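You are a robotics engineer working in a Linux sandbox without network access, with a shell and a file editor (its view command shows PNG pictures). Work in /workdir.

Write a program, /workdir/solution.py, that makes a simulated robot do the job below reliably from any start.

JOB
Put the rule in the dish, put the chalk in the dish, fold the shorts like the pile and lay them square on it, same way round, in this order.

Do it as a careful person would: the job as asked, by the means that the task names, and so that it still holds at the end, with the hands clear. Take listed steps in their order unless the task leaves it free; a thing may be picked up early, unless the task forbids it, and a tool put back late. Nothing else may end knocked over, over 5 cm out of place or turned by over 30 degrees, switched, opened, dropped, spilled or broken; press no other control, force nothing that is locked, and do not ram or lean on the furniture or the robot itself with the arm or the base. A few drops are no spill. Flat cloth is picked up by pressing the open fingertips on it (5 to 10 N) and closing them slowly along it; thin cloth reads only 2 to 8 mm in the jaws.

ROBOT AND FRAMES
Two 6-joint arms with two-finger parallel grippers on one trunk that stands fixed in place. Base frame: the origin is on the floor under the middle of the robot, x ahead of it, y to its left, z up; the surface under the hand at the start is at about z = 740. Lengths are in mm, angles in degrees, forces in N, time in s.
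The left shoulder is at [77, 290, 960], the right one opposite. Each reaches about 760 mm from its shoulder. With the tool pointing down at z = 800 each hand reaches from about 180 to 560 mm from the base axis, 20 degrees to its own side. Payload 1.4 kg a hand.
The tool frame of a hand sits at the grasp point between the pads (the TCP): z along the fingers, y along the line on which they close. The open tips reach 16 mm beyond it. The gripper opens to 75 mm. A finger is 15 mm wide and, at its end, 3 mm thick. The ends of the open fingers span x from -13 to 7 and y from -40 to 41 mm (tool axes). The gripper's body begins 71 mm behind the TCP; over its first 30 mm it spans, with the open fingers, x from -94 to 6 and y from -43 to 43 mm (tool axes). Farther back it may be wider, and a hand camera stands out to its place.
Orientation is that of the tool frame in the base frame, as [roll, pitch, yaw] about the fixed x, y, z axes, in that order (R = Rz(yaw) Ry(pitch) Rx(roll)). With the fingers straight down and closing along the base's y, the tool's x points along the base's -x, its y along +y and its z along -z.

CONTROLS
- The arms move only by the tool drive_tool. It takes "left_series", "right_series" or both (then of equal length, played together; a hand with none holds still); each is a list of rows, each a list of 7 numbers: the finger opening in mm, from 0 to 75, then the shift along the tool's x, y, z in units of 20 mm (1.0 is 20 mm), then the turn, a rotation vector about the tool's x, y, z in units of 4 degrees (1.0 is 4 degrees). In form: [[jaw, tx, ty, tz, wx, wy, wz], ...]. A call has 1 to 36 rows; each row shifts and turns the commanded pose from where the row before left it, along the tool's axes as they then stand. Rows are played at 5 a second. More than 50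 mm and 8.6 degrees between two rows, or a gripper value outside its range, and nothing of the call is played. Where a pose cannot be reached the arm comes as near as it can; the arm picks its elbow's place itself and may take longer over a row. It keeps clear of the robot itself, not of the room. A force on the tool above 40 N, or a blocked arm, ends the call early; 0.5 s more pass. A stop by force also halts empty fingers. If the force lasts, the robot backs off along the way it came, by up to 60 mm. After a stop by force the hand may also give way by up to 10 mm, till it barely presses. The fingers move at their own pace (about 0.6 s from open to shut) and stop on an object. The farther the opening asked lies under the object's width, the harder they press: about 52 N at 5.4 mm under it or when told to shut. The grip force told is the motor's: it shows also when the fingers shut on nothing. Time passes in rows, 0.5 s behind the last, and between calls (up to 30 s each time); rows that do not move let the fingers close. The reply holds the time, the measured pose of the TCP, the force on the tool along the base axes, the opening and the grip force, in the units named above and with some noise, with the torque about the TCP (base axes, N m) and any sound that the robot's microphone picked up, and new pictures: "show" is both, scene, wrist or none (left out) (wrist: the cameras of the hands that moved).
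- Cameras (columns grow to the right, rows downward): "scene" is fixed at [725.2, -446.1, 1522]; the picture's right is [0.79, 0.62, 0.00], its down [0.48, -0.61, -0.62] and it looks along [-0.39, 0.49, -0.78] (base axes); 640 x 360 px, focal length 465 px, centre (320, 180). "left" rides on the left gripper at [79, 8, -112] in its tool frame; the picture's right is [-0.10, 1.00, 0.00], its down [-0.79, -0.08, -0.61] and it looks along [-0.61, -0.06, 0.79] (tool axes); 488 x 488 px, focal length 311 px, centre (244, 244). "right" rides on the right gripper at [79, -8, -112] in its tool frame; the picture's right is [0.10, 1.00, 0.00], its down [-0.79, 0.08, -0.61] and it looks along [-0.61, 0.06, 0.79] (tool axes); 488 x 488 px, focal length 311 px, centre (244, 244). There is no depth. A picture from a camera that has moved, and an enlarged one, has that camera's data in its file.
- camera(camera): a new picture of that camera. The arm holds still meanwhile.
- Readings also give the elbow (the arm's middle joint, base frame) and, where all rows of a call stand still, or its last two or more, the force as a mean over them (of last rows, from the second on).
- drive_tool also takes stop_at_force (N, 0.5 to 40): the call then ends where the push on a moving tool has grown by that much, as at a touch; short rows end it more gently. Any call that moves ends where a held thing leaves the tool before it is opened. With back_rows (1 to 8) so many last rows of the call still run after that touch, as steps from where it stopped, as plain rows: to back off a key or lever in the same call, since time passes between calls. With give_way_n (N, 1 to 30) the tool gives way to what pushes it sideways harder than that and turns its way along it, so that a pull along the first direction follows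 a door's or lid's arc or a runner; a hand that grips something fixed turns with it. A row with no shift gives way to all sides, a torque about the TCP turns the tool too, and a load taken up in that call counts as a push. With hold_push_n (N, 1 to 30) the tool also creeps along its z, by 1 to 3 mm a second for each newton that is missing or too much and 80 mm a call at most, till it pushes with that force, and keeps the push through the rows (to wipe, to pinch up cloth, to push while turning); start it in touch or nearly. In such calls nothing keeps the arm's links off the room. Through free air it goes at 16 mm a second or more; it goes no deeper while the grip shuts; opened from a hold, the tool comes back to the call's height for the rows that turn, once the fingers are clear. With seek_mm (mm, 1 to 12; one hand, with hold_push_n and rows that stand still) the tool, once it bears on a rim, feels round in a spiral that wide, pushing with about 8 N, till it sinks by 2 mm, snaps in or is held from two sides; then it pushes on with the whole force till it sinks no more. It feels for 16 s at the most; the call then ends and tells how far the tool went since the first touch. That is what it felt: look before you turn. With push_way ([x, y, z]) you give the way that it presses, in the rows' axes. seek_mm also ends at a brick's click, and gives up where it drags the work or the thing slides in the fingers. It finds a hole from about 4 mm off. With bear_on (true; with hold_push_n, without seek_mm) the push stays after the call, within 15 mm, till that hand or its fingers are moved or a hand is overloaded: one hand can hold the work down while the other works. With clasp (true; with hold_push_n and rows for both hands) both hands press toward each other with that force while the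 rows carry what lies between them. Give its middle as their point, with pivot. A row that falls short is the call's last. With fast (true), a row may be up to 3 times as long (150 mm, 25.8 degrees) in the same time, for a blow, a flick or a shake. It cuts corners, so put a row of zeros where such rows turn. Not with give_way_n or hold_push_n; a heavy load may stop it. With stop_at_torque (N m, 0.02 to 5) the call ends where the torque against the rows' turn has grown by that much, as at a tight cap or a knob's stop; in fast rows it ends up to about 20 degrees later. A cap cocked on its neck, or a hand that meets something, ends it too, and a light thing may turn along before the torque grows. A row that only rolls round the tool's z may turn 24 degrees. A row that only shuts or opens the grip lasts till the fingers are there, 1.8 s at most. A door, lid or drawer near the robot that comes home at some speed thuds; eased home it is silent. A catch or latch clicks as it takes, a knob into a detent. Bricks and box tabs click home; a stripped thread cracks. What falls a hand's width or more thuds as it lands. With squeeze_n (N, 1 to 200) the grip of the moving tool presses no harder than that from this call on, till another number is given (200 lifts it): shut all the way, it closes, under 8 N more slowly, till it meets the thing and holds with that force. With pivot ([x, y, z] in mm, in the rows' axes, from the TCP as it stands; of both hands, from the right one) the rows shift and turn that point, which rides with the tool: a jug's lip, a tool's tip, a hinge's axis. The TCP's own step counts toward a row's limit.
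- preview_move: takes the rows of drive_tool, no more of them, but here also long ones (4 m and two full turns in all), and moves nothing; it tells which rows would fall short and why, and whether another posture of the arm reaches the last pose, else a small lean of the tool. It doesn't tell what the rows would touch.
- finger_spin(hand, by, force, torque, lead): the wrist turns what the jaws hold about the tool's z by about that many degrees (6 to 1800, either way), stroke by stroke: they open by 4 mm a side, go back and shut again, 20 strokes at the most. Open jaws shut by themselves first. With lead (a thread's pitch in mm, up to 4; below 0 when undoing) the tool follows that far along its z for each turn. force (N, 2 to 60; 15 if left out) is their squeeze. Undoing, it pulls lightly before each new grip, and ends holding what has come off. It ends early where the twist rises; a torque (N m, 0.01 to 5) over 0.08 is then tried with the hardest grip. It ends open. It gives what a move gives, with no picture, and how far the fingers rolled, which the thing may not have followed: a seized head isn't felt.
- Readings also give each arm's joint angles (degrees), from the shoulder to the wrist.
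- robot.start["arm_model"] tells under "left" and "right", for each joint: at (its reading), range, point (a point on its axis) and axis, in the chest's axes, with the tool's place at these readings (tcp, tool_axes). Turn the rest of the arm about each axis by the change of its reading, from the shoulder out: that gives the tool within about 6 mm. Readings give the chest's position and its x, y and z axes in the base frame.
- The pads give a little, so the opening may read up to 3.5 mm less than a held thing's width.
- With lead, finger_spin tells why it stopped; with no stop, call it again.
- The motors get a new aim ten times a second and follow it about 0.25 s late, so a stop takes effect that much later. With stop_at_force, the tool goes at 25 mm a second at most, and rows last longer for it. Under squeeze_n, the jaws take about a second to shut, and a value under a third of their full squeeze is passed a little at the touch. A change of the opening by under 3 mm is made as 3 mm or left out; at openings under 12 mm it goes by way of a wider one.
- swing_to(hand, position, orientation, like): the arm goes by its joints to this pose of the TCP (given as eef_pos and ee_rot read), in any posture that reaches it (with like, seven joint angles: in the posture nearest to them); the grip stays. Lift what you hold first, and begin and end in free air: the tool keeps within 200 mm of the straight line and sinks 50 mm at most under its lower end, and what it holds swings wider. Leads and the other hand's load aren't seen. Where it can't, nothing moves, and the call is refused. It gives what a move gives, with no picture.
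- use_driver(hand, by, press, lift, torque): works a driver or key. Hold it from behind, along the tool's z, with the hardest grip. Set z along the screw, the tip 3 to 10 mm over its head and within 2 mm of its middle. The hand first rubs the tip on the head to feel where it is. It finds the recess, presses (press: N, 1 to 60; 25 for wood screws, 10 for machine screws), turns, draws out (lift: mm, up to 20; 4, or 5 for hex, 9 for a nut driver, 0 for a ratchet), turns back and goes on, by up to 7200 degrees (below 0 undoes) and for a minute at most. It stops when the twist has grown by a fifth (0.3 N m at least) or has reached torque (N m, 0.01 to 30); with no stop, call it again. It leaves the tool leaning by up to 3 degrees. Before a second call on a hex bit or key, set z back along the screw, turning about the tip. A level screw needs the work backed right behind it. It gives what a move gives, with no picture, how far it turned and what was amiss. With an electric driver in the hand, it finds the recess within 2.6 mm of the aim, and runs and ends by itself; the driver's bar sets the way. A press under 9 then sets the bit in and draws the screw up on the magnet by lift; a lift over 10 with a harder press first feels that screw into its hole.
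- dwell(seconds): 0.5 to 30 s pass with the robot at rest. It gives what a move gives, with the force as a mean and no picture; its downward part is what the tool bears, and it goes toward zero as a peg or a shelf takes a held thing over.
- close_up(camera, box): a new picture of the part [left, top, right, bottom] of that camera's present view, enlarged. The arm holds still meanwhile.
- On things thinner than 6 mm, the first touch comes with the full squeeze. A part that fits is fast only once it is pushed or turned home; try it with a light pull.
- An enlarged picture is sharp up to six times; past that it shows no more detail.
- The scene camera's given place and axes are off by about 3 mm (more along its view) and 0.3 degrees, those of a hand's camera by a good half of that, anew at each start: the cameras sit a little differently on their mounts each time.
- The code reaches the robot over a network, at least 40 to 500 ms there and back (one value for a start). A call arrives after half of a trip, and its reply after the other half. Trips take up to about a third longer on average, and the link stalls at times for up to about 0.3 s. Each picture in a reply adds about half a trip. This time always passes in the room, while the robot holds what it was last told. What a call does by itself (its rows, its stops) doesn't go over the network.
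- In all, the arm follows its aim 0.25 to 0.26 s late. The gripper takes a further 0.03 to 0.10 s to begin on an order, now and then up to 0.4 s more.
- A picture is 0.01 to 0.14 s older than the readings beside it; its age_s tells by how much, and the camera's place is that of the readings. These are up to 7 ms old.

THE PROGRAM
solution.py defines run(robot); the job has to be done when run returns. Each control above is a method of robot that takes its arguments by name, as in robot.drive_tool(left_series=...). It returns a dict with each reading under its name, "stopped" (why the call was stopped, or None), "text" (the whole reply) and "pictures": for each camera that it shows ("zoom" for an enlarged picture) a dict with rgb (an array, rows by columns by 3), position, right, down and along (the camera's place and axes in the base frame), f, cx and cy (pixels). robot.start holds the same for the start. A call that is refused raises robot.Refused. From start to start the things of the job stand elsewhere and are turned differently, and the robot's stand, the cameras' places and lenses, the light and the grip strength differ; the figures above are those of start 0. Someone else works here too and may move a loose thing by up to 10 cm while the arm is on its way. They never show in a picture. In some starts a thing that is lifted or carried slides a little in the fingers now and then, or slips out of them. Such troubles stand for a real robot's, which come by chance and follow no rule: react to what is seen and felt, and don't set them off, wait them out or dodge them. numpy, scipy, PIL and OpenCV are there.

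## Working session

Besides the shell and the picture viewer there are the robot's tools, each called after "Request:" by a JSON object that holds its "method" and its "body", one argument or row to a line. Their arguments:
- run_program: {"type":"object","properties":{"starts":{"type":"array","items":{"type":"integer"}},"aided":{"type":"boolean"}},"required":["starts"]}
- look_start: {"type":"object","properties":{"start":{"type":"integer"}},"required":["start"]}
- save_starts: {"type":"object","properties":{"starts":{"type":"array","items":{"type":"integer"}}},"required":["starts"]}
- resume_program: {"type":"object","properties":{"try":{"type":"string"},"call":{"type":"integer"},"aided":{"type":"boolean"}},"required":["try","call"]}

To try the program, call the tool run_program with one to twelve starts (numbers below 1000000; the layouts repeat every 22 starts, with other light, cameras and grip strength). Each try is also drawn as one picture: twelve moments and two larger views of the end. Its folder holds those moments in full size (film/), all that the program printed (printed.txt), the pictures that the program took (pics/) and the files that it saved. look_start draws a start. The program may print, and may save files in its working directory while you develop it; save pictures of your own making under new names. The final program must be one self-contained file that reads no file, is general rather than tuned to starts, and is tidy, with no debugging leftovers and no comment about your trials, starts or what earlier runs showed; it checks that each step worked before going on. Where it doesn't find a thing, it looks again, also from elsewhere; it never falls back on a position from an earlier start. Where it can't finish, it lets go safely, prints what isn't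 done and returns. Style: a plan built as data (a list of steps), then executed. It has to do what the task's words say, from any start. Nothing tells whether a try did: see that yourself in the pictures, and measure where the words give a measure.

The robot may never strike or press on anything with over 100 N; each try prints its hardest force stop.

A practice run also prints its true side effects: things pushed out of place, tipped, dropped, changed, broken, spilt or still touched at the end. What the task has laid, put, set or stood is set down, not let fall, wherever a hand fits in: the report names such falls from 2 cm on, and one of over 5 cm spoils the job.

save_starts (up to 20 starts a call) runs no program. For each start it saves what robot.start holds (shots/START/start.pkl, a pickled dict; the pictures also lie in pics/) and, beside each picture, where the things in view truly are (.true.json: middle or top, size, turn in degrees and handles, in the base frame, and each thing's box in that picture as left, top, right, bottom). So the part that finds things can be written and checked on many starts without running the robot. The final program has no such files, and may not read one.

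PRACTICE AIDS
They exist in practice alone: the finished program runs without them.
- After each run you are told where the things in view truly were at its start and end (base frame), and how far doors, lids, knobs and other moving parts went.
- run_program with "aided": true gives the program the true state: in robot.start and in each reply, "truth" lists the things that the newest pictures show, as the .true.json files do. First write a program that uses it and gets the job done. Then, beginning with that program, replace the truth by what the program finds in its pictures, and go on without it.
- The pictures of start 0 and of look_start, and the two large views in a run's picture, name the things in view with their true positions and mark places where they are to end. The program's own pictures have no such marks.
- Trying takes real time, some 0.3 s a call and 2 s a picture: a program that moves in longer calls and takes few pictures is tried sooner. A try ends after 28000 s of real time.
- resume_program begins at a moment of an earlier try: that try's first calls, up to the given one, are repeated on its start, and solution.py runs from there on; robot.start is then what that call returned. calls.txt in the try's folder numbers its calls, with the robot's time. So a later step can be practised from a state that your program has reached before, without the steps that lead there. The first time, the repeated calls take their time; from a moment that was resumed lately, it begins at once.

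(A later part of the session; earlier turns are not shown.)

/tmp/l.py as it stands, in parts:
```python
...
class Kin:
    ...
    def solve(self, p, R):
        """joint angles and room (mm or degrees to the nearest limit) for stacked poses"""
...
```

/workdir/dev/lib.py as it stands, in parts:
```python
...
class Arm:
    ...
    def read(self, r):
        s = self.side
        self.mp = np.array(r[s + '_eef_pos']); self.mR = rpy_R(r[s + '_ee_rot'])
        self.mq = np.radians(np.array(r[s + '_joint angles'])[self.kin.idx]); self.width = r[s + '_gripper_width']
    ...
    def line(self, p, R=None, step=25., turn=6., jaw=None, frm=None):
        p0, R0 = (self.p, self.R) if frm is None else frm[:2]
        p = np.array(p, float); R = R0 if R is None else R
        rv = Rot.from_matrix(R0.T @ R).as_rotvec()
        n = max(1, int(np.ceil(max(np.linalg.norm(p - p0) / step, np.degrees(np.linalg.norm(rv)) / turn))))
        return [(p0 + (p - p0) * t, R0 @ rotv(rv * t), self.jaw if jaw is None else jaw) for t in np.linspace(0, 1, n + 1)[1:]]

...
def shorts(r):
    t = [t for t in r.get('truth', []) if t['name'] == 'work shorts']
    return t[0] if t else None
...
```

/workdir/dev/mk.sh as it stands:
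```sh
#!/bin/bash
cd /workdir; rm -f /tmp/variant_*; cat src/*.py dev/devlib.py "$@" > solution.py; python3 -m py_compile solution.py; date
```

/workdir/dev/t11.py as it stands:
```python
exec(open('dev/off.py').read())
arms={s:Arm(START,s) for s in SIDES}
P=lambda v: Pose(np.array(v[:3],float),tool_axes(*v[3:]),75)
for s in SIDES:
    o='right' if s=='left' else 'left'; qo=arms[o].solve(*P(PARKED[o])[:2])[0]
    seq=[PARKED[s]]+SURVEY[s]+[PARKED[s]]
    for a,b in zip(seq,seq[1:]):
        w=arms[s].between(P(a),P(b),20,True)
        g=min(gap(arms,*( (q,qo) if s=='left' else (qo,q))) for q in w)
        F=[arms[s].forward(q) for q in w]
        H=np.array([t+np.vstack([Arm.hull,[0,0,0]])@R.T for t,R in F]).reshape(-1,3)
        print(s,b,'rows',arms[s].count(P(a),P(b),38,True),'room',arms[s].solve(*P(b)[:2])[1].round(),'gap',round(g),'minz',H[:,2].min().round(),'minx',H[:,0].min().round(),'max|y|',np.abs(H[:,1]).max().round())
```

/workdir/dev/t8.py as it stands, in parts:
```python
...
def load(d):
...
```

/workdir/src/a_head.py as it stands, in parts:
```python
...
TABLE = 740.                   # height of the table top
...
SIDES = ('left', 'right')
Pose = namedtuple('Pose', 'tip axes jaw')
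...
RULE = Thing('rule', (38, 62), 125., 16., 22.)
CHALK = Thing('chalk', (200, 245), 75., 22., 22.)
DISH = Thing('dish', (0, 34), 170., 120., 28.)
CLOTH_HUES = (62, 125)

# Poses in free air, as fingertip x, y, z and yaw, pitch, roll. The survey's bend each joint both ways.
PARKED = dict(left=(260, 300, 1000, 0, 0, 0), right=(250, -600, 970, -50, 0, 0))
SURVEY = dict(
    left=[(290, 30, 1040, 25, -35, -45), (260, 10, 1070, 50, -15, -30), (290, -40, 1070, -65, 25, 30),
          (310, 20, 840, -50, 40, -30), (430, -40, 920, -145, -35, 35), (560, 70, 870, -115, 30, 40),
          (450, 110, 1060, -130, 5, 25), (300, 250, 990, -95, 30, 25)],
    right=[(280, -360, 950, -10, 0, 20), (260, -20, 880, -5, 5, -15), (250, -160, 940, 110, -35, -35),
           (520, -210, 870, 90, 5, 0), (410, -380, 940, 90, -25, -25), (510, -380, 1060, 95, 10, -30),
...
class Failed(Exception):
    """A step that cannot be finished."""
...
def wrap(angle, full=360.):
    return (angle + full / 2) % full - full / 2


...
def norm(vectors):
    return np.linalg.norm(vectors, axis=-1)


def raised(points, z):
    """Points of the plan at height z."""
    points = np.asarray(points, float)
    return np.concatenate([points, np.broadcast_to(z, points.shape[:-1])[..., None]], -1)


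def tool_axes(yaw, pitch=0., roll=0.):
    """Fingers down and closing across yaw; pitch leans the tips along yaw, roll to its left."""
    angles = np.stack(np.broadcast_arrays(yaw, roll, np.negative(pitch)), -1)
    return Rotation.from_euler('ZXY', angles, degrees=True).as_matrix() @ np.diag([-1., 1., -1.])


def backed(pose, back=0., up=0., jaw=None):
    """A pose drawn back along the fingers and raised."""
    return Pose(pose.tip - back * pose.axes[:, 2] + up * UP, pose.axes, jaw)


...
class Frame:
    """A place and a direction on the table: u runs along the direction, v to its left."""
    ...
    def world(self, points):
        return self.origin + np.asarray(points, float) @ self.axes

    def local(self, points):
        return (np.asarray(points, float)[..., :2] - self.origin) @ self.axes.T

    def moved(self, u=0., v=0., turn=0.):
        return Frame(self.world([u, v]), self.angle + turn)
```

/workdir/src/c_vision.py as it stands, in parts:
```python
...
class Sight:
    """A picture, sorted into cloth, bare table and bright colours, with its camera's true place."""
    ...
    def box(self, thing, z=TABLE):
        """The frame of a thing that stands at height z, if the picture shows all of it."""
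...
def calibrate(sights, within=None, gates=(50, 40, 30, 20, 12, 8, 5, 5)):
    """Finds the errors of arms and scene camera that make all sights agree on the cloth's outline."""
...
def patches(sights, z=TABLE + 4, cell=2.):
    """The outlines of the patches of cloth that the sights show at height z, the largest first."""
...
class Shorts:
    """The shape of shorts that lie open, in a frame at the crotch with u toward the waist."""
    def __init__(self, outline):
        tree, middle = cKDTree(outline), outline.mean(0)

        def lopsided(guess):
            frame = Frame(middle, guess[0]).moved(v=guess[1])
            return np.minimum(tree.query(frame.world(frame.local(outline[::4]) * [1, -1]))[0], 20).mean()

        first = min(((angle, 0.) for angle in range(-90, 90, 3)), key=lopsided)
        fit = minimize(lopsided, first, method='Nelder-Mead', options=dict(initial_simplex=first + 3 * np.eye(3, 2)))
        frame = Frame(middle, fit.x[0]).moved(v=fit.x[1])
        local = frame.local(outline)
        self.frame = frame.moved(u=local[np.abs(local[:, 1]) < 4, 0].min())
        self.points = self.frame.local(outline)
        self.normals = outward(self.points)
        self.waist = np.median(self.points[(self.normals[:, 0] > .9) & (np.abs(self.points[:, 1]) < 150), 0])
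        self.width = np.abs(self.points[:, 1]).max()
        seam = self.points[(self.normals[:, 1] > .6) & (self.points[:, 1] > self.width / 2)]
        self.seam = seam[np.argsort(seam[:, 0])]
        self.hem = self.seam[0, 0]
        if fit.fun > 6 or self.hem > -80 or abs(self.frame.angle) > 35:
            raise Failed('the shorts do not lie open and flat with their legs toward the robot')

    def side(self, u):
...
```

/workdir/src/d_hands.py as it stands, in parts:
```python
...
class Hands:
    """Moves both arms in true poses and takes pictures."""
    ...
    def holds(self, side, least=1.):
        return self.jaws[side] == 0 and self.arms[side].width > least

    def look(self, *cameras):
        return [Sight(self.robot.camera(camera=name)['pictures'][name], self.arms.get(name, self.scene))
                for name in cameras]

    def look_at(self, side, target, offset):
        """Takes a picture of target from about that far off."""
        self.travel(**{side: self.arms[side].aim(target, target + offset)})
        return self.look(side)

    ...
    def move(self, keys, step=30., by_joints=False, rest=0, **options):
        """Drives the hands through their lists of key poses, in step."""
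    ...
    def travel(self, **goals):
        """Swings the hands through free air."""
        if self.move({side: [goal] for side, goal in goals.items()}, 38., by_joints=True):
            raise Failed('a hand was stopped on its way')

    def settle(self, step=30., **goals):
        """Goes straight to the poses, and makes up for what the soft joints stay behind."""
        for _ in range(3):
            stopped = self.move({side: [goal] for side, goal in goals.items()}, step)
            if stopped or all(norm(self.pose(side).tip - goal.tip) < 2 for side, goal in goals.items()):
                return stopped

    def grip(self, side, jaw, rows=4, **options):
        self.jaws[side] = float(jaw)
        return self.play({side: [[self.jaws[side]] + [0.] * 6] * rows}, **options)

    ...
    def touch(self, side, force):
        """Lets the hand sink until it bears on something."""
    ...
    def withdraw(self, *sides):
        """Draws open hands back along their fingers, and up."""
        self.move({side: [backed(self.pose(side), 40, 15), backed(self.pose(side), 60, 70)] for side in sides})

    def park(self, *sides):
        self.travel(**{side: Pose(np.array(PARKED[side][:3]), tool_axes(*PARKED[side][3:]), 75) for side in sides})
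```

```bash
cd /workdir; sed -i 's/PARKED = dict(left=(260, 300, 1000, 0, 0, 0), right=(250, -600, 970, -50, 0, 0))/PARKED = dict(left=(290, 300, 1000, 0, 12, 0), right=(270, -600, 980, -50, 12, 0))/' src/a_head.py
cat > src/e_things.py <<'EOF'
# ---------------------------------------------------------------- looking the table over

class Job:
    """The hands, and what is known of the table."""

    def __init__(self, robot):
        self.hands = Hands(robot)
        self.places = {}      # last seen frame of each small thing
        self.shorts = None    # their shape
        self.frame = None     # where they lie
        self.pile = None      # frame of the pile's top pair, as if it lay open
        self.crease = None    # how far from the crotch it is folded across


def survey(job):
    """Looks the table over from many postures, which also tells how far the arms' readings are off."""
    hands = job.hands
    hands.park(*SIDES)
    sights = hands.look('scene', *SIDES)
    for side in SIDES:
        for view in SURVEY[side]:
            hands.travel(**{side: Pose(np.array(view[:3]), tool_axes(*view[3:]), 75)})
            sights += hands.look(side)
        hands.park(side)
    calibrate(sights)
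    for inset in (110, 200):
        outline = next(iter(patches(sights)), None)
        if outline is None:
            raise Failed('no cloth is to be seen')
        for side, sign in zip(SIDES, (1, -1)):
            for ahead in (-1, 1):
                corner = raised(outline[(outline @ [ahead, sign]).argmax()], TABLE)
                sights += hands.look_at(side, corner, [-inset * ahead, -inset * sign, 330])
            hands.park(side)
        tree = cKDTree(patches(sights)[0])
        calibrate(sights, lambda points: tree.query(points)[0] < 15, (12, 8, 5, 5))
        job.shorts = Shorts(patches(sights)[0])
        if job.shorts.lie_open:
            job.frame = job.shorts.frame
            for thing in (RULE, CHALK, DISH):
                job.places[thing] = spot(sights, thing)
            job.sights = sights
            return
    raise Failed('the shorts do not lie open and flat with their legs toward the robot')


# ---------------------------------------------------------------- rule and chalk

def spot(sights, thing, z=TABLE):
    """Where the nearest of the sights that show a thing whole has it, or None."""
    seen = [(norm(raised(frame.origin, z) - sight.place) / sight.focal, frame)
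            for sight in sights for frame in [sight.box(thing, z)] if frame]
    return min(seen, key=lambda pair: pair[0])[1] if seen else None


def find(job, thing, z=TABLE):
    """Looks for a thing with the empty left hand: where it was last seen, then all over the table."""
    last = job.places[thing]
    targets = ([last.origin] if last else []) + [(x, y) for y in (200, -50) for x in (330, 600)]
    for target in targets:
        for offset in ([-120, 0, 330], [0, -150, 330]):
            job.places[thing] = spot(job.hands.look_at('left', raised(target, z), offset) + job.hands.look('scene'),
                                     thing, z)
            if job.places[thing]:
                return job.places[thing]
    raise Failed(f'the {thing.name} is not to be seen')


def in_dish(thing, frame, dish):
    corners = frame.world(np.array([[1, 1], [1, -1], [-1, 1], [-1, -1]]) * [thing.length / 2, thing.width / 2])
    return (np.abs(dish.local(corners)) < [DISH.length / 2, DISH.width / 2]).all()


def grasp(arm, frame, z, alongs=(0,), pitch=0.):
    """The least leaning pose whose fingers close across frame: the pose, its pitch and its way from the middle."""
    choices = []
    for way in (frame, frame.moved(turn=180)):
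        for along in alongs:
            tip = raised(way.world([along, 0]), z)
            lean = arm.lean(tip, way.angle, pitch, level=3., floor=z + 20)
            if lean:
                pose = Pose(tip, tool_axes(way.angle, *lean), None)
                twist = np.degrees(arm.solve(tip, pose.axes)[0][5])
                cost = (lean[0] - pitch) ** 2 + 3 * lean[1] ** 2 + 2 * along ** 2 + (twist / 8) ** 2
                choices.append((cost, pose, lean[0], along))
    if not choices:
        raise Failed(f'the left hand cannot reach {frame.origin.round()}')
    return min(choices, key=lambda choice: choice[0])[1:]


def pick_up(job, thing):
    """Closes in on a thing under the hand's eye and lifts it. Tells the grip's pitch and place, or None."""
    hands, arm = job.hands, job.hands.arms['left']
    alongs = np.linspace(-1, 1, 7) * (thing.length / 2 - 12)
    floor = TABLE + DISH_FLOOR * in_dish(thing, job.places[thing], job.places[DISH])
    for height in (110, 40, 40, 40):
        aimed = job.places[thing]
        pose, pitch, along = grasp(arm, aimed, floor + GRIP_HEIGHT, alongs)
        if height > 100:
            hands.travel(left=backed(pose, 60, height - 50, 75))
        else:
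            hands.settle(left=backed(pose, 0, height))
        job.places[thing] = spot(hands.look('left'), thing, floor) or aimed
        if height < 100 and norm(job.places[thing].origin - aimed.origin) < 5:
            break
    pose, pitch, along = grasp(arm, job.places[thing], floor + GRIP_HEIGHT, [along])
    hands.settle(left=backed(pose, 0, 24, thing.width + 30))
    if not hands.settle(12., left=pose):
        hands.grip('left', 0, 7, squeeze_n=30)
        lifted = backed(hands.pose('left'), 0, CARRY_HEIGHT)
        if abs(arm.width - thing.width) < 7 and not hands.move(dict(left=[lifted]), 15.) and hands.holds('left', 10):
            return pitch, along
    return None


def set_down(job, thing, slot, pitch, along):
    """Carries the held thing low over the table and sets it down lengthwise in the dish."""
    hands, arm = job.hands, job.hands.arms['left']
    start = hands.pose('left')
    for _ in range(3):
        dish = job.places[DISH]
        place = dish.moved(v=slot * np.sign(dish.v[0]))
        pose = grasp(arm, place, TABLE + DISH_FLOOR + GRIP_HEIGHT, [along], pitch)[0]
        if hands.move(dict(left=[backed(pose, 0, CARRY_HEIGHT)]), 22., by_joints=True) or not hands.holds('left', 10):
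            return
        if hands.look('left')[0].agrees(DISH, dish):
            hands.settle(12., left=backed(pose, 0, 10))
            hands.touch('left', 4)
            return
        if hands.move(dict(left=[start]), 22., by_joints=True):
            return
        watched = hands.look_at('right', raised(dish.origin, TABLE), [0, -280, 330]) + hands.look('scene', 'left')
        job.places[DISH] = spot(watched, DISH) or dish
        hands.park('right')
    hands.touch('left', 4)


def put_in_dish(job, thing, slot):
    """Puts a thing in the dish, slot mm beside its middle line."""
    hands = job.hands
    for _ in range(6):
        dish, frame = find(job, DISH), find(job, thing)
        if in_dish(thing, frame, dish):
            return
        hold = pick_up(job, thing)
        if hold:
            set_down(job, thing, slot, *hold)
        hands.grip('left', thing.width + 14)
        hands.withdraw('left')
    raise Failed(f'the {thing.name} does not get into the dish')


EOF
python3 - <<'EOF'
p='/workdir/src/a_head.py'; s=open(p).read()
s=s.replace('''CLOTH_HUES = (62, 125)
''','''CLOTH_HUES = (62, 125)
DISH_FLOOR = 4.                # above the table
GRIP_HEIGHT = 6.               # of the fingertips above a small thing's foot
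CARRY_HEIGHT = 45.             # by which a small thing is lifted
''')
open(p,'w').write(s)
p='/workdir/src/c_vision.py'; s=open(p).read()
s=s.replace('''        if fit.fun > 6 or self.hem > -80 or abs(self.frame.angle) > 35:
            raise Failed('the shorts do not lie open and flat with their legs toward the robot')
''','''        self.lie_open = fit.fun < 6 and self.hem < -80 and abs(self.frame.angle) < 35
''')
open(p,'w').write(s)
EOF
cat > dev/devlib.py <<'EOF'
import pickle, time, builtins, os, traceback, copy
_log=open('my.txt','a')
def print(*a): builtins.print(*a,file=_log,flush=True)
np.set_printoptions(precision=1,suppress=True,linewidth=200)
class Log:
    def __init__(self, robot, base=0):
        self.robot = robot; self.start = robot.start; self.Refused = robot.Refused; self.base = base
        self.calls = [('start', {}, robot.start)]; self.last = robot.start; self.truth = {}; self.note(robot.start)
    def note(self, r):
        for t in r.get('truth', []): self.truth[t['name'] if t['name'] != 'folded shorts' else 'pile%d' % (t['centre'][2] > 756)] = t
    def __getattr__(self, name):
        f = getattr(self.robot, name)
        def call(**kw):
            t = time.time()
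            r = f(**kw)
            r['real'] = time.time() - t
            self.calls.append((name, kw, r)); self.note(r)
            if 'left_eef_pos' in r: self.last = r
            if r.get('stopped') or 'out of reach' in r.get('text',''): print('  ! call', self.n(), r.get('stopped'), [l for l in r['text'].split('\n') if 'reach' in l])
            return r
        return call
    def n(self): return self.base + len(self.calls) - 1
    def save(self):
        pickle.dump(self.calls, open('log.pkl', 'wb'))
def variant(tag):
    for i in range(100):
        try:
            os.close(os.open(f'/tmp/variant_{tag}_{i}', os.O_CREAT | os.O_EXCL)); return i
        except FileExistsError: pass
def start_no():
    return int(os.getcwd().split('start')[-1].split('_')[0])
Frame.__repr__ = lambda f: 'F(%.1f %.1f %.1f)' % (*f.origin, f.angle)
def _dump(o):
    if isinstance(o, dict): return ('dict', [(_dump(k), _dump(v)) for k, v in o.items()])
    if isinstance(o, Thing): return ('thing', o.name)
    if isinstance(o, (Frame, Shorts, Arm, FixedCamera, Hands, Job)): return ('obj', type(o).__name__, _dump({k: v for k, v in vars(o).items() if k not in ('robot', 'sights')}))
    return ('raw', o)
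def _load(d):
    if d[0] == 'dict': return {_load(k): _load(v) for k, v in d[1]}
    if d[0] == 'thing': return dict(rule=RULE, chalk=CHALK, dish=DISH)[d[1]]
    if d[0] == 'obj':
        o = object.__new__(globals()[d[1]]); vars(o).update(_load(d[2])); return o
    return d[1]
def checkpoint(job, tag):
    h = job.hands; h.grip('left', h.jaws['left'], 1); r = h.robot
    pickle.dump((r.n(), _dump(job), r.truth), open('state_%d.pkl' % round(r.last['clock'] * 10), 'wb'))
    print('== checkpoint', tag, 'call', r.n(), 'clock', r.last['clock'], 'real', round(time.time() - _t0))
_t0 = time.time()
def make_job(robot):
    if robot.start['clock'] < .05: return Job(Log(robot))
    import glob
    c = robot.start['clock']
    files = [f for f in glob.glob('/workdir/runs/*_start%d/state_*.pkl' % start_no()) if abs(int(f.split('_')[-1][:-4]) / 10 - c) < .16]
    f = sorted(files)[-1]; n, d, truth = pickle.load(open(f, 'rb')); job = _load(d)
    job.hands.robot = Log(robot, n); job.hands.robot.truth = {**truth, **job.hands.robot.truth}
    for a in job.hands.arms.values(): a.read(robot.start)
    print('resumed from', f); return job
def run(robot):
    job = make_job(robot)
    try: body(job)
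    except Exception: print(traceback.format_exc()[-900:])
    finally: job.hands.robot.save()
def true_frame(job, name):
    t = job.hands.robot.truth.get(name)
    return t and Frame(t['centre'][:2], wrap(t['yaw'] + 90 * (t['size'][0] < t['size'][1]), 180))
def snap(job, centre=(450, -250, 780), half=330):
    robot = job.hands.robot
    if not hasattr(snap, 'p'): snap.p = robot.camera(camera='scene')['pictures']['scene']
    p = snap.p; d = np.array(centre) - p['position']; z = d @ p['along']
    u, v, h = p['cx'] + p['f'] * (d @ p['right']) / z, p['cy'] + p['f'] * (d @ p['down']) / z, half * p['f'] / z
    h = min(h, 179); w = h * 16 / 9; u = np.clip(u, w, 640 - w); v = np.clip(v, h, 360 - h)
    return robot.close_up(camera='scene', box=[int(u - w), int(v - h), int(u + w), int(v + h)])
EOF
cat > dev/e14.py <<'EOF'
_spot = spot
def spot(sights, thing, z=TABLE):
    f = _spot(sights, thing, z); print('   spot', thing.name, len(sights), f, 'true', true_frame(JOB, thing.name)); return f
_agrees = Sight.agrees
def agrees(self, *a):
    r = _agrees(self, *a); print('   agrees', r); return r
Sight.agrees = agrees
_pick = pick_up
def pick_up(job, thing):
    r = _pick(job, thing); print('  pick', thing.name, r, 'w', job.hands.arms['left'].width, job.hands.robot.n()); return r
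def body(job):
    global JOB; JOB = job; h = job.hands
    survey(job); s = job.shorts
    print('shorts', job.frame, s.waist, s.hem, s.width, s.side([-135, 12, 215]), h.robot.truth['work shorts']['centre'])
    checkpoint(job, 'survey')
    put_in_dish(job, RULE, -22); checkpoint(job, 'rule')
    put_in_dish(job, CHALK, 22); h.park('left'); checkpoint(job, 'chalk')
    P = patches(job.sights, TABLE + 25)[1].mean(0); print('pile', P, h.robot.truth.get('pile1'))
    for off in ([-150, 0, 330], [-40, -80, 330], [-60, 100, 330]): h.look_at('right', raised(P, 770), off); print(h.pose('right').tip)
    h.park('right'); checkpoint(job, 'pile')
EOF
dev/mk.sh dev/e14.py; python3 dev/t11.py | cut -c1-120 | grep -E "300, 1000|-600"
```

```text
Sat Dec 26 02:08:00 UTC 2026
left (290, 300, 1000, 0, 12, 0) rows 20 room 15.0 gap 496 minz 985.0 minx 146.0 max|y| 427.0
right (270, -600, 980, -50, 12, 0) rows 16 room 17.0 gap 397 minz 959.0 minx 160.0 max|y| 683.0
```

Request:
{"method": "run_program", "body": {
  "starts": [46,3,6,18],
  "aided": true
}}

```text
start 46: the program ran to its end; ended at 265 s after 146 calls; force stops 0; side effects: none; picture: runs/028_start46/film.png
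truly, at the start (base frame, mm): rule middle [495.0, 193.0, 751.0], turned -60.0 degrees; crew dish top [293.0, 205.0, 744.0], turned -95.0 degrees; chalk middle [626.0, 181.0, 751.0], turned 99.0 degrees; work shorts middle [468.0, -260.0, 743.0], its own corners (two of the hem, then the upper outer ends) [[259.0, 77.0, 746.0], [203.0, -555.0, 746.0], [691.0, -479.0, 747.0], [725.0, -87.0, 751.0]], the middle of its top edge [709.0, -281.0, 742.0], 100% lying open; dish middle [293.0, 205.0, 754.0], turned -95.0 degrees
truly, at the end (base frame, mm): rule middle [235.0, 194.0, 755.0], turned -2.0 degrees; crew dish top [235.0, 217.0, 744.0], turned -91.0 degrees; chalk middle [236.0, 241.0, 755.0], turned 0.0 degrees; work shorts middle [468.0, -260.0, 743.0], its own corners (two of the hem, then the upper outer ends) [[259.0, 77.0, 746.0], [203.0, -555.0, 746.0], [691.0, -479.0, 747.0], [725.0, -87.0, 751.0]], the middle of its top edge [709.0, -281.0, 742.0], 100% lying open; dish middle [235.0, 217.0, 754.0], turned -91.0 degrees; folded shorts middle [474.0, -753.0, 764.0], turned -83.0 degrees; folded shorts middle [456.0, -753.0, 748.0], turned -86.0 degrees

start 3: the program ran to its end; ended at 225 s after 130 calls; force stops 0; side effects: none; picture: runs/028_start3/film.png
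truly, at the start (base frame, mm): rule middle [464.0, 37.0, 751.0], turned 145.0 degrees; crew dish top [281.0, 158.0, 744.0], turned -112.0 degrees; chalk middle [546.0, 201.0, 751.0], turned -170.0 degrees; work shorts middle [418.0, -310.0, 743.0], its own corners (two of the hem, then the upper outer ends) [[209.0, 27.0, 746.0], [153.0, -605.0, 746.0], [641.0, -529.0, 747.0], [675.0, -137.0, 751.0]], the middle of its top edge [659.0, -331.0, 742.0], 100% lying open; dish middle [281.0, 158.0, 754.0], turned -112.0 degrees
truly, at the end (base frame, mm): rule middle [280.0, 135.0, 755.0], turned 156.0 degrees; crew dish top [281.0, 158.0, 744.0], turned -112.0 degrees; chalk middle [286.0, 182.0, 755.0], turned 157.0 degrees; work shorts middle [418.0, -310.0, 743.0], its own corners (two of the hem, then the upper outer ends) [[209.0, 27.0, 746.0], [153.0, -605.0, 746.0], [641.0, -529.0, 747.0], [675.0, -137.0, 751.0]], the middle of its top edge [659.0, -331.0, 742.0], 100% lying open; dish middle [281.0, 158.0, 754.0], turned -112.0 degrees; folded shorts middle [414.0, -811.0, 764.0], turned -84.0 degrees; folded shorts middle [395.0, -811.0, 748.0], turned -87.0 degrees

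start 6: the program ran to its end; ended at 243 s after 139 calls; force stops 0; side effects: crew chalk was dropped, not set down; chalk was let fall 5 cm into its place; picture: runs/028_start6/film.png
truly, at the start (base frame, mm): rule middle [520.0, 220.0, 751.0], turned -138.0 degrees; crew dish top [286.0, 237.0, 744.0], turned -90.0 degrees; chalk middle [699.0, 60.0, 751.0], turned -175.0 degrees; work shorts middle [468.0, -210.0, 743.0], its own corners (two of the hem, then the upper outer ends) [[259.0, 127.0, 746.0], [203.0, -505.0, 746.0], [691.0, -428.0, 747.0], [725.0, -37.0, 751.0]], the middle of its top edge [709.0, -231.0, 742.0], 100% lying open; dish middle [286.0, 237.0, 754.0], turned -90.0 degrees
truly, at the end (base frame, mm): rule middle [290.0, 259.0, 755.0], turned -180.0 degrees; crew dish top [286.0, 237.0, 744.0], turned -90.0 degrees; chalk middle [284.0, 216.0, 755.0], turned 179.0 degrees; work shorts middle [468.0, -210.0, 743.0], its own corners (two of the hem, then the upper outer ends) [[259.0, 127.0, 746.0], [203.0, -505.0, 746.0], [691.0, -428.0, 747.0], [725.0, -37.0, 751.0]], the middle of its top edge [709.0, -231.0, 742.0], 100% lying open; dish middle [286.0, 237.0, 754.0], turned -90.0 degrees; folded shorts middle [446.0, -730.0, 764.0], turned -95.0 degrees; folded shorts middle [427.0, -723.0, 748.0], turned -98.0 degrees

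start 18: the program ran to its end; ended at 222 s after 127 calls; force stops 0; side effects: none; picture: runs/028_start18/film.png
truly, at the start (base frame, mm): rule middle [530.0, 338.0, 751.0], turned 17.0 degrees; crew dish top [345.0, 335.0, 744.0], turned -91.0 degrees; chalk middle [656.0, 228.0, 751.0], turned -162.0 degrees; work shorts middle [518.0, -110.0, 743.0], its own corners (two of the hem, then the upper outer ends) [[309.0, 227.0, 746.0], [253.0, -405.0, 746.0], [741.0, -328.0, 747.0], [775.0, 63.0, 751.0]], the middle of its top edge [759.0, -131.0, 742.0], 100% lying open; dish middle [345.0, 335.0, 754.0], turned -91.0 degrees
truly, at the end (base frame, mm): rule middle [347.0, 314.0, 755.0], turned -3.0 degrees; crew dish top [345.0, 335.0, 744.0], turned -91.0 degrees; chalk middle [347.0, 357.0, 755.0], turned -178.0 degrees; work shorts middle [518.0, -110.0, 743.0], its own corners (two of the hem, then the upper outer ends) [[309.0, 227.0, 746.0], [253.0, -405.0, 746.0], [741.0, -328.0, 747.0], [775.0, 63.0, 751.0]], the middle of its top edge [759.0, -131.0, 742.0], 100% lying open; dish middle [345.0, 335.0, 754.0], turned -91.0 degrees; folded shorts middle [489.0, -597.0, 764.0], turned -97.0 degrees; folded shorts middle [472.0, -589.0, 748.0], turned -100.0 degrees
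```

```bash
cd /workdir; for s in 46 6; do echo "#### $s"; cat runs/028_start$s/my.txt; done; for s in 3 18; do echo "#### $s"; grep -v spot runs/028_start$s/my.txt; done
```

```text
#### 46
   spot rule 23 F(495.2 192.0 -60.1) true F(495.0 193.0 -60.0)
   spot chalk 23 F(625.3 179.8 -80.7) true F(626.0 181.0 -81.0)
   spot dish 23 F(292.3 206.7 -5.6) true F(293.0 205.0 -5.0)
shorts F(417.8 -259.0 -5.2) 288.4271918112496 -185.86811356502568 316.60391747255596 [312.  285.2 219.2] [468.0, -260.0, 743.0]
== checkpoint survey call 49 clock 107.5 real 130
   spot dish 2 F(291.9 203.6 -5.0) true F(293.0 205.0 -5.0)
   spot rule 2 F(496.3 189.9 -60.8) true F(495.0 193.0 -60.0)
   spot rule 1 F(495.3 191.4 -60.9) true F(495.0 193.0 -60.0)
   spot rule 1 F(496.3 190.2 -61.0) true F(495.0 193.0 -60.0)
  pick rule (np.float64(0.0), np.float64(0.0)) w 15.6 67
   agrees True
   spot dish 2 F(291.5 204.6 -5.0) true F(293.0 205.0 -5.0)
   spot rule 2 None true F(290.0 183.0 -6.0)
   spot rule 2 F(279.7 179.6 -6.2) true F(290.0 183.0 -6.0)
== checkpoint rule call 85 clock 155.8 real 187
   spot dish 2 F(292.1 204.9 -4.9) true F(293.0 205.0 -5.0)
   spot chalk 2 F(627.8 180.8 -81.0) true F(626.0 181.0 -81.0)
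  ! call 92 None ["left hand out of reach, approached as far as the arm can: row 5 (row 5: the arm can't take that pose from this posture; short by 5.0 mm and 2.0 degrees)"]
   spot chalk 1 F(628.3 177.8 -81.3) true F(626.0 181.0 -81.0)
   spot chalk 1 F(729.5 166.2 -76.9) true F(725.0 171.0 -77.0)
   spot chalk 1 F(728.6 169.6 -76.5) true F(725.0 171.0 -77.0)
  pick chalk (np.float64(-10.0), np.float64(8.499999999999998)) w 22.0 109
   agrees False
   spot dish 3 F(237.5 217.2 -0.9) true F(235.0 217.0 -1.0)
   agrees True
   spot dish 2 F(231.4 218.5 0.9) true F(235.0 217.0 -1.0)
   spot chalk 2 None true F(236.0 241.0 0.0)
   spot chalk 2 None true F(236.0 241.0 0.0)
   spot chalk 2 F(234.3 239.9 -0.9) true F(236.0 241.0 0.0)
== checkpoint chalk call 138 clock 248.8 real 299
pile [ 459.6 -733.7] {'name': 'folded shorts', 'centre': [474.0, -753.0, 764.0], 'size': [317.0, 278.0, 16.0], 'yaw': -83.0, 'tilt': 0, 'foot_top_z': [756.0, 772.0]}
[ 373.9 -706.5  964.6]
[ 403.6 -740.1  957.8]
[ 439.8 -661.9  953.7]
== checkpoint pile call 146 clock 265.0 real 314
#### 6
   spot rule 23 F(520.6 220.0 43.0) true F(520.0 220.0 42.0)
   spot chalk 23 F(698.2 60.7 5.3) true F(699.0 60.0 5.0)
   spot dish 23 F(286.5 236.7 0.1) true F(286.0 237.0 0.0)
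shorts F(422.0 -207.1 -4.6) 287.7301887552418 -185.48015633840018 316.01476710831895 [312.3 284.9 217.9] [468.0, -210.0, 743.0]
== checkpoint survey call 50 clock 117.5 real 139
   spot dish 2 F(283.3 236.9 0.6) true F(286.0 237.0 0.0)
   spot rule 2 F(518.3 218.2 42.7) true F(520.0 220.0 42.0)
   spot rule 1 F(517.6 221.2 42.5) true F(520.0 220.0 42.0)
   spot rule 1 F(518.8 218.6 42.9) true F(520.0 220.0 42.0)
  pick rule (np.float64(0.0), np.float64(0.0)) w 15.4 70
   agrees True
   spot dish 2 F(283.6 236.5 0.5) true F(286.0 237.0 0.0)
   spot rule 2 None true F(290.0 259.0 0.0)
   spot rule 2 None true F(290.0 259.0 0.0)
   spot rule 2 F(289.6 259.7 0.4) true F(290.0 259.0 0.0)
== checkpoint rule call 89 clock 169.1 real 206
   spot dish 2 F(285.6 236.1 0.3) true F(286.0 237.0 0.0)
   spot chalk 2 F(699.1 59.7 5.5) true F(699.0 60.0 5.0)
   spot chalk 1 F(696.7 62.8 6.5) true F(699.0 60.0 5.0)
   spot chalk 1 None true F(699.0 60.0 5.0)
  pick chalk (np.float64(40.0), np.float64(-8.500000000000002)) w 21.4 109
   agrees True
  ! call 112 None ["left hand out of reach, approached as far as the arm can: row 1 (row 1: the arm would meet the robot's body; short by 10.0 mm and 2.0 degrees)"]
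  ! call 113 None ["left hand out of reach, approached as far as the arm can: row 1 (row 1: the arm would meet the robot's body; short by 11.0 mm and 2.0 degrees)"]
  ! call 114 None ["left hand out of reach, approached as far as the arm can: row 1 (row 1: the arm would meet the robot's body; short by 11.0 mm and 2.0 degrees)"]
  ! call 115 None ["left hand out of reach, approached as far as the arm can: row 1 (row 1: the arm would meet the robot's body; short by 0.0 mm and 0.0 degrees)"]
   spot dish 2 F(284.1 236.6 0.4) true F(286.0 237.0 0.0)
   spot chalk 2 None true F(284.0 216.0 -1.0)
   spot chalk 2 None true F(284.0 216.0 -1.0)
   spot chalk 2 F(283.1 214.8 -0.9) true F(284.0 216.0 -1.0)
== checkpoint chalk call 131 clock 227.2 real 275
pile [ 442.2 -705.5] {'name': 'folded shorts', 'centre': [446.0, -730.0, 764.0], 'size': [317.0, 278.0, 16.0], 'yaw': -95.0, 'tilt': 0, 'foot_top_z': [756.0, 772.0]}
[ 336.1 -714.3  956.4]
[ 392.7 -732.7  906.2]
[ 383.6 -646.1  949.6]
== checkpoint pile call 139 clock 243.1 real 292
#### 3
shorts F(367.5 -310.7 -5.1) 286.0271594033331 -187.0928246251119 314.7614543631229 [311.1 283.5 216.6] [418.0, -310.0, 743.0]
== checkpoint survey call 49 clock 105.8 real 132
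  ! call 56 None ['left hand out of reach, approached as far as the arm can: row 13 (row 13: joint 4 at its end (1 is at the shoulder); short by 9.0 mm and 5.0 degrees)']
  pick rule (np.float64(0.0), np.float64(0.0)) w 15.4 69
   agrees True
== checkpoint rule call 84 clock 154.0 real 194
  pick chalk (np.float64(2.0), np.float64(0.0)) w 21.4 104
   agrees True
== checkpoint chalk call 122 clock 207.9 real 256
pile [ 395.9 -792.3] {'name': 'folded shorts', 'centre': [414.0, -811.0, 764.0], 'size': [317.0, 278.0, 16.0], 'yaw': -84.0, 'tilt': 0, 'foot_top_z': [756.0, 772.0]}
[ 292.3 -791.8  958.2]
[ 329.7 -793.3  957.8]
[ 340.7 -746.9  954.4]
== checkpoint pile call 130 clock 225.3 real 272
#### 18
shorts F(469.0 -106.0 -5.0) 286.9224684119835 -186.11138904281503 315.4101333513562 [311.5 284.2 217.9] [518.0, -110.0, 743.0]
== checkpoint survey call 49 clock 105.2 real 130
  ! call 56 None ['left hand out of reach, approached as far as the arm can: row 19 (row 19: joint 4 at its end (1 is at the shoulder); short by 8.0 mm and 3.0 degrees)']
  pick rule (np.float64(0.0), np.float64(0.0)) w 15.5 63
   agrees True
== checkpoint rule call 80 clock 147.0 real 185
  pick chalk (np.float64(26.0), np.float64(0.0)) w 21.4 100
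   agrees True
== checkpoint chalk call 119 clock 204.9 real 255
pile [ 479.7 -576.4] {'name': 'folded shorts', 'centre': [489.0, -597.0, 764.0], 'size': [317.0, 278.0, 16.0], 'yaw': -97.0, 'tilt': 0, 'foot_top_z': [756.0, 772.0]}
[ 397.  -552.   965.9]
[ 453.6 -604.9  967.3]
[ 435.  -487.6  946.4]
== checkpoint pile call 127 clock 221.6 real 273
```

View /workdir/runs/028_start6/film.png

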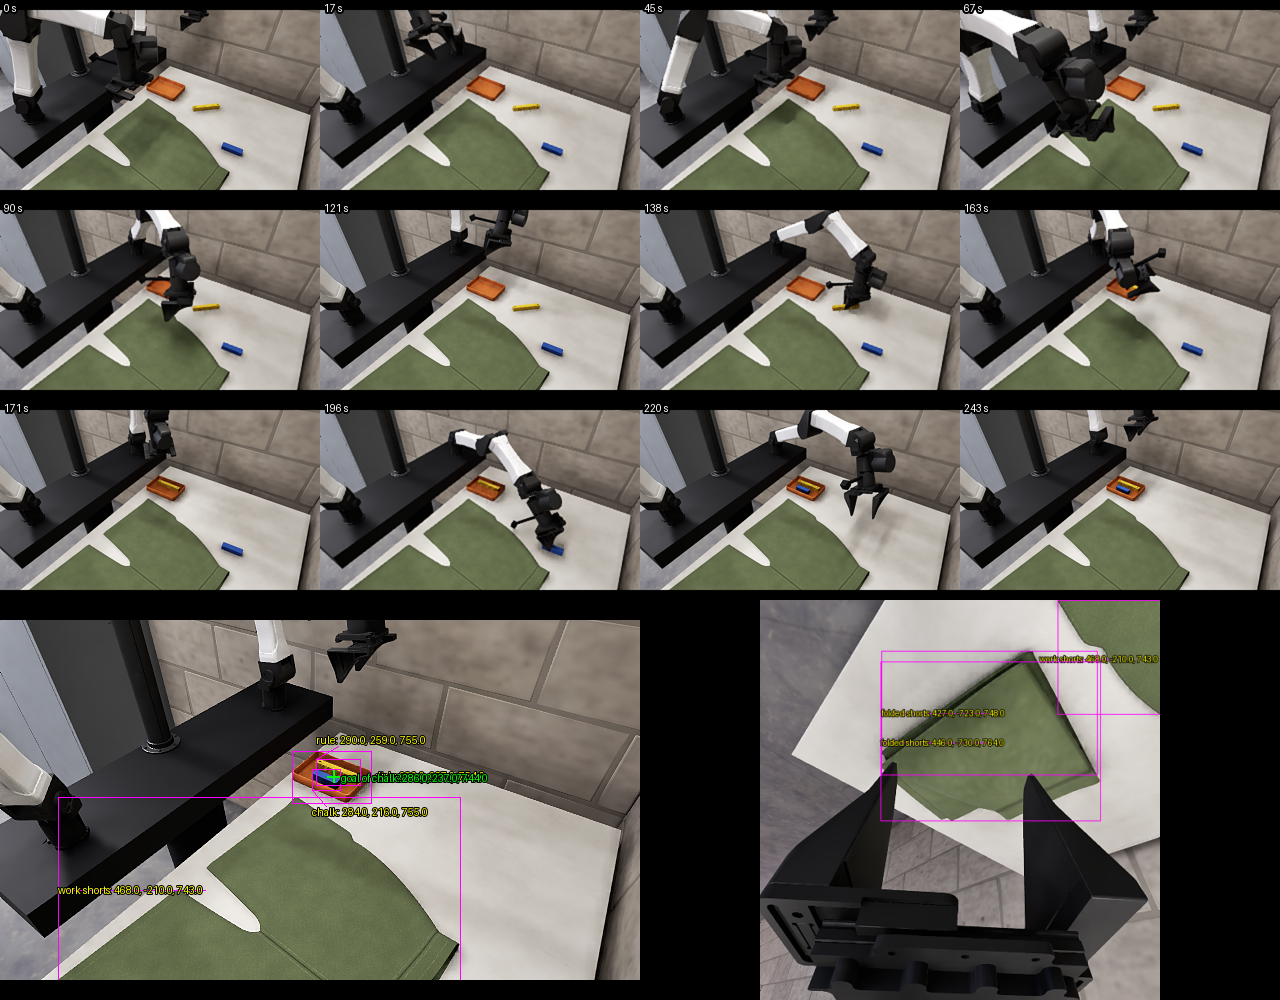

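```bash
cd /workdir; cat > dev/tl.py <<'EOF'
exec(open('/workdir/dev/off.py').read())
d=sys.argv[1]; a,b=int(sys.argv[2]),int(sys.argv[3]); sides=sys.argv[4:] or SIDES
L=pickle.load(open(d+'/log.pkl','rb'))
for i,(n,kw,r) in enumerate(L):
    if a<=i<=b:
        s=f'{i} {n} '
        if 'left_eef_pos' in r:
            s+=f"t{r['clock']} "
            for side in sides:
                if side+'_series' not in kw: continue
                R=Rotation.from_euler('xyz',r[side+'_ee_rot'],degrees=True).as_matrix()
                e=Rotation.from_matrix(R@np.diag([-1.,1,-1])).as_euler('ZXY',degrees=True)
                s+=f"{side[0]} n{len(kw[side+'_series'])} tip{(r[side+'_eef_pos']+16*R[:,2]).round()} ypr{np.round([e[0],-e[2],e[1]])} F{np.round(r[side+'_ft_force'])} w{r[side+'_gripper_width']} "
            s+=' '.join(k for k in kw if 'series' not in k and k!='push_way')+(' STOP' if r['stopped'] else '')
        else: s+=str(kw.get('camera'))
        print(s)
EOF
python3 dev/tl.py runs/028_start6 94 118 left; python3 dev/tl.py runs/028_start46 90 128 left | grep -v camera
```

```text
94 camera left
95 camera scene
96 drive_tool t182.6 l n28 tip[650.  61. 859.] ypr[ 2. 44. -7.] F[ 0. -1. -0.] w74.4 
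97 camera left
98 drive_tool t184.4 l n3 tip[696.  54. 807.] ypr[  3.  45. -11.] F[-8.  2.  1.] w74.4 
99 drive_tool t185.4 l n1 tip[678.  61. 781.] ypr[ 4. 41. -9.] F[ 8. -4. -1.] w74.4 
100 drive_tool t186.3 l n1 tip[704.  51. 817.] ypr[  3.  46. -12.] F[-3.  1.  2.] w74.4 
101 camera left
102 drive_tool t187.7 l n2 tip[671.  64. 758.] ypr[ 5. 38. -8.] F[ 9. -3. -2.] w54.4 
103 drive_tool t188.8 l n2 tip[692.  56. 785.] ypr[  4.  44. -12.] F[ 8. -4. -2.] w51.6 
104 drive_tool t189.7 l n1 tip[689.  57. 780.] ypr[  3.  44. -12.] F[10. -4. -1.] w51.6 
105 drive_tool t190.8 l n2 tip[693.  55. 765.] ypr[  3.  44. -12.] F[-9.  3.  2.] w51.6 
106 drive_tool t191.7 l n1 tip[692.  56. 759.] ypr[  3.  45. -12.] F[ 3. -2.  7.] w51.6 
107 drive_tool t192.6 l n1 tip[691.  56. 759.] ypr[  3.  45. -12.] F[ 3. -2.  8.] w51.6 
108 drive_tool t195.9 l n7 tip[694.  56. 757.] ypr[  3.  46. -13.] F[ 7. -3.  1.] w21.4 squeeze_n
109 drive_tool t197.2 l n3 tip[691.  57. 792.] ypr[  3.  45. -12.] F[ 2. -1. -4.] w21.4 
110 drive_tool t203.4 l n27 tip[273. 210. 809.] ypr[-2. 33.  2.] F[ 3.  0. -1.] w21.4 
111 camera left
112 drive_tool t204.6 l n4 tip[273. 211. 809.] ypr[-2. 34.  2.] F[ 2. -1.  1.] w21.4 
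113 drive_tool t205.5 l n4 tip[274. 211. 809.] ypr[-2. 34.  2.] F[ 2. -2.  0.] w21.4 
114 drive_tool t206.5 l n4 tip[273. 211. 809.] ypr[-2. 34.  2.] F[ 1. -1. -0.] w21.4 
115 drive_tool t207.4 l n3 tip[274. 211. 809.] ypr[-2. 34.  2.] F[-1.  0.  2.] w21.4 hold_push_n
116 drive_tool t209.1 l n4 tip[275. 211. 809.] ypr[-2. 34.  2.] F[ 1. -1.  1.] w36.4 
117 drive_tool t210.9 l n5 tip[253. 205. 930.] ypr[-3. 33.  1.] F[ 2.  1. -2.] w36.4 
118 drive_tool t214.0 l n12 tip[260. 262. 938.] ypr[ 36. -12.  -8.] F[-4. -1. -1.] w75.0 
92 drive_tool t165.4 l n6 tip[624. 181. 888.] ypr[ 94.  -7. -13.] F[-3.  0.  0.] w74.4 
94 drive_tool t167.8 l n4 tip[618. 181. 785.] ypr[98. -3. -7.] F[-9.  2.  0.] w74.4 
95 drive_tool t168.8 l n1 tip[631. 179. 785.] ypr[98. -3. -9.] F[-4.  0.  0.] w74.4 
96 drive_tool t169.8 l n1 tip[618. 179. 783.] ypr[98. -3. -6.] F[ 5. -0. -1.] w74.4 
98 drive_tool t172.2 l n5 tip[728. 175. 790.] ypr[102. -11. -31.] F[-10.   1.   1.] w74.4 
99 drive_tool t173.2 l n1 tip[732. 173. 791.] ypr[102. -11. -32.] F[1. 0. 1.] w74.4 
100 drive_tool t174.2 l n1 tip[724. 176. 781.] ypr[102. -11. -31.] F[10. -2. -2.] w74.4 
102 drive_tool t176.2 l n1 tip[734. 176. 783.] ypr[102.  -9. -33.] F[-8.  0.  2.] w51.6 
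103 drive_tool t177.2 l n1 tip[718. 178. 760.] ypr[102.  -8. -31.] F[10. -1. -3.] w51.6 
104 drive_tool t178.2 l n1 tip[739. 176. 789.] ypr[103. -10. -35.] F[-8.  1.  2.] w51.6 
105 drive_tool t179.8 l n4 tip[720. 178. 754.] ypr[102.  -9. -30.] F[-10.   3.  13.] w51.6 
106 drive_tool t180.8 l n1 tip[721. 178. 751.] ypr[102.  -9. -28.] F[-11.   5.  21.] w51.6 
107 drive_tool t181.8 l n1 tip[720. 177. 750.] ypr[102. -10. -29.] F[-16.   7.  31.] w51.6 
108 drive_tool t185.0 l n7 tip[743. 173. 752.] ypr[104. -12. -36.] F[-2.  1.  9.] w26.4 squeeze_n
109 drive_tool t186.5 l n3 tip[735. 177. 775.] ypr[103.  -9. -33.] F[-2.  1. -2.] w22.0 
110 drive_tool t191.9 l n23 tip[302. 229. 799.] ypr[ -5. -10.   1.] F[ 3. -0. -2.] w21.6 
112 drive_tool t197.8 l n23 tip[729. 175. 772.] ypr[101.  -8. -32.] F[-5.  0.  1.] w21.2 
113 drive_tool t203.3 
117 drive_tool t210.0 
118 drive_tool t216.3 l n27 tip[250. 239. 797.] ypr[ -1. -10.   1.] F[ 4. -1. -2.] w21.2 
120 drive_tool t218.3 l n4 tip[241. 242. 762.] ypr[ -2. -10.   1.] F[-1. -1.  2.] w21.2 
121 drive_tool t219.3 l n1 tip[245. 239. 759.] ypr[ -2. -10.   1.] F[-2.  1.  0.] w21.2 
122 drive_tool t220.7 l n3 tip[245. 239. 758.] ypr[ -2. -10.   1.] F[-2.  2.  8.] w21.2 hold_push_n
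123 drive_tool t223.6 l n4 tip[245. 240. 759.] ypr[ -2. -10.   1.] F[-0. -0. -0.] w36.4 
124 drive_tool t225.5 l n5 tip[262. 234. 878.] ypr[ -2. -10.   1.] F[ 0.  1. -2.] w36.4 
125 drive_tool t227.9 l n8 tip[236. 253. 891.] ypr[ 38. -21.  -6.] F[ 4.  1. -0.] w75.2 
128 drive_tool t236.7 l n34 tip[643. 139. 925.] ypr[-130.  -38.   15.] F[ 2. -1.  2.] w75.2 
```

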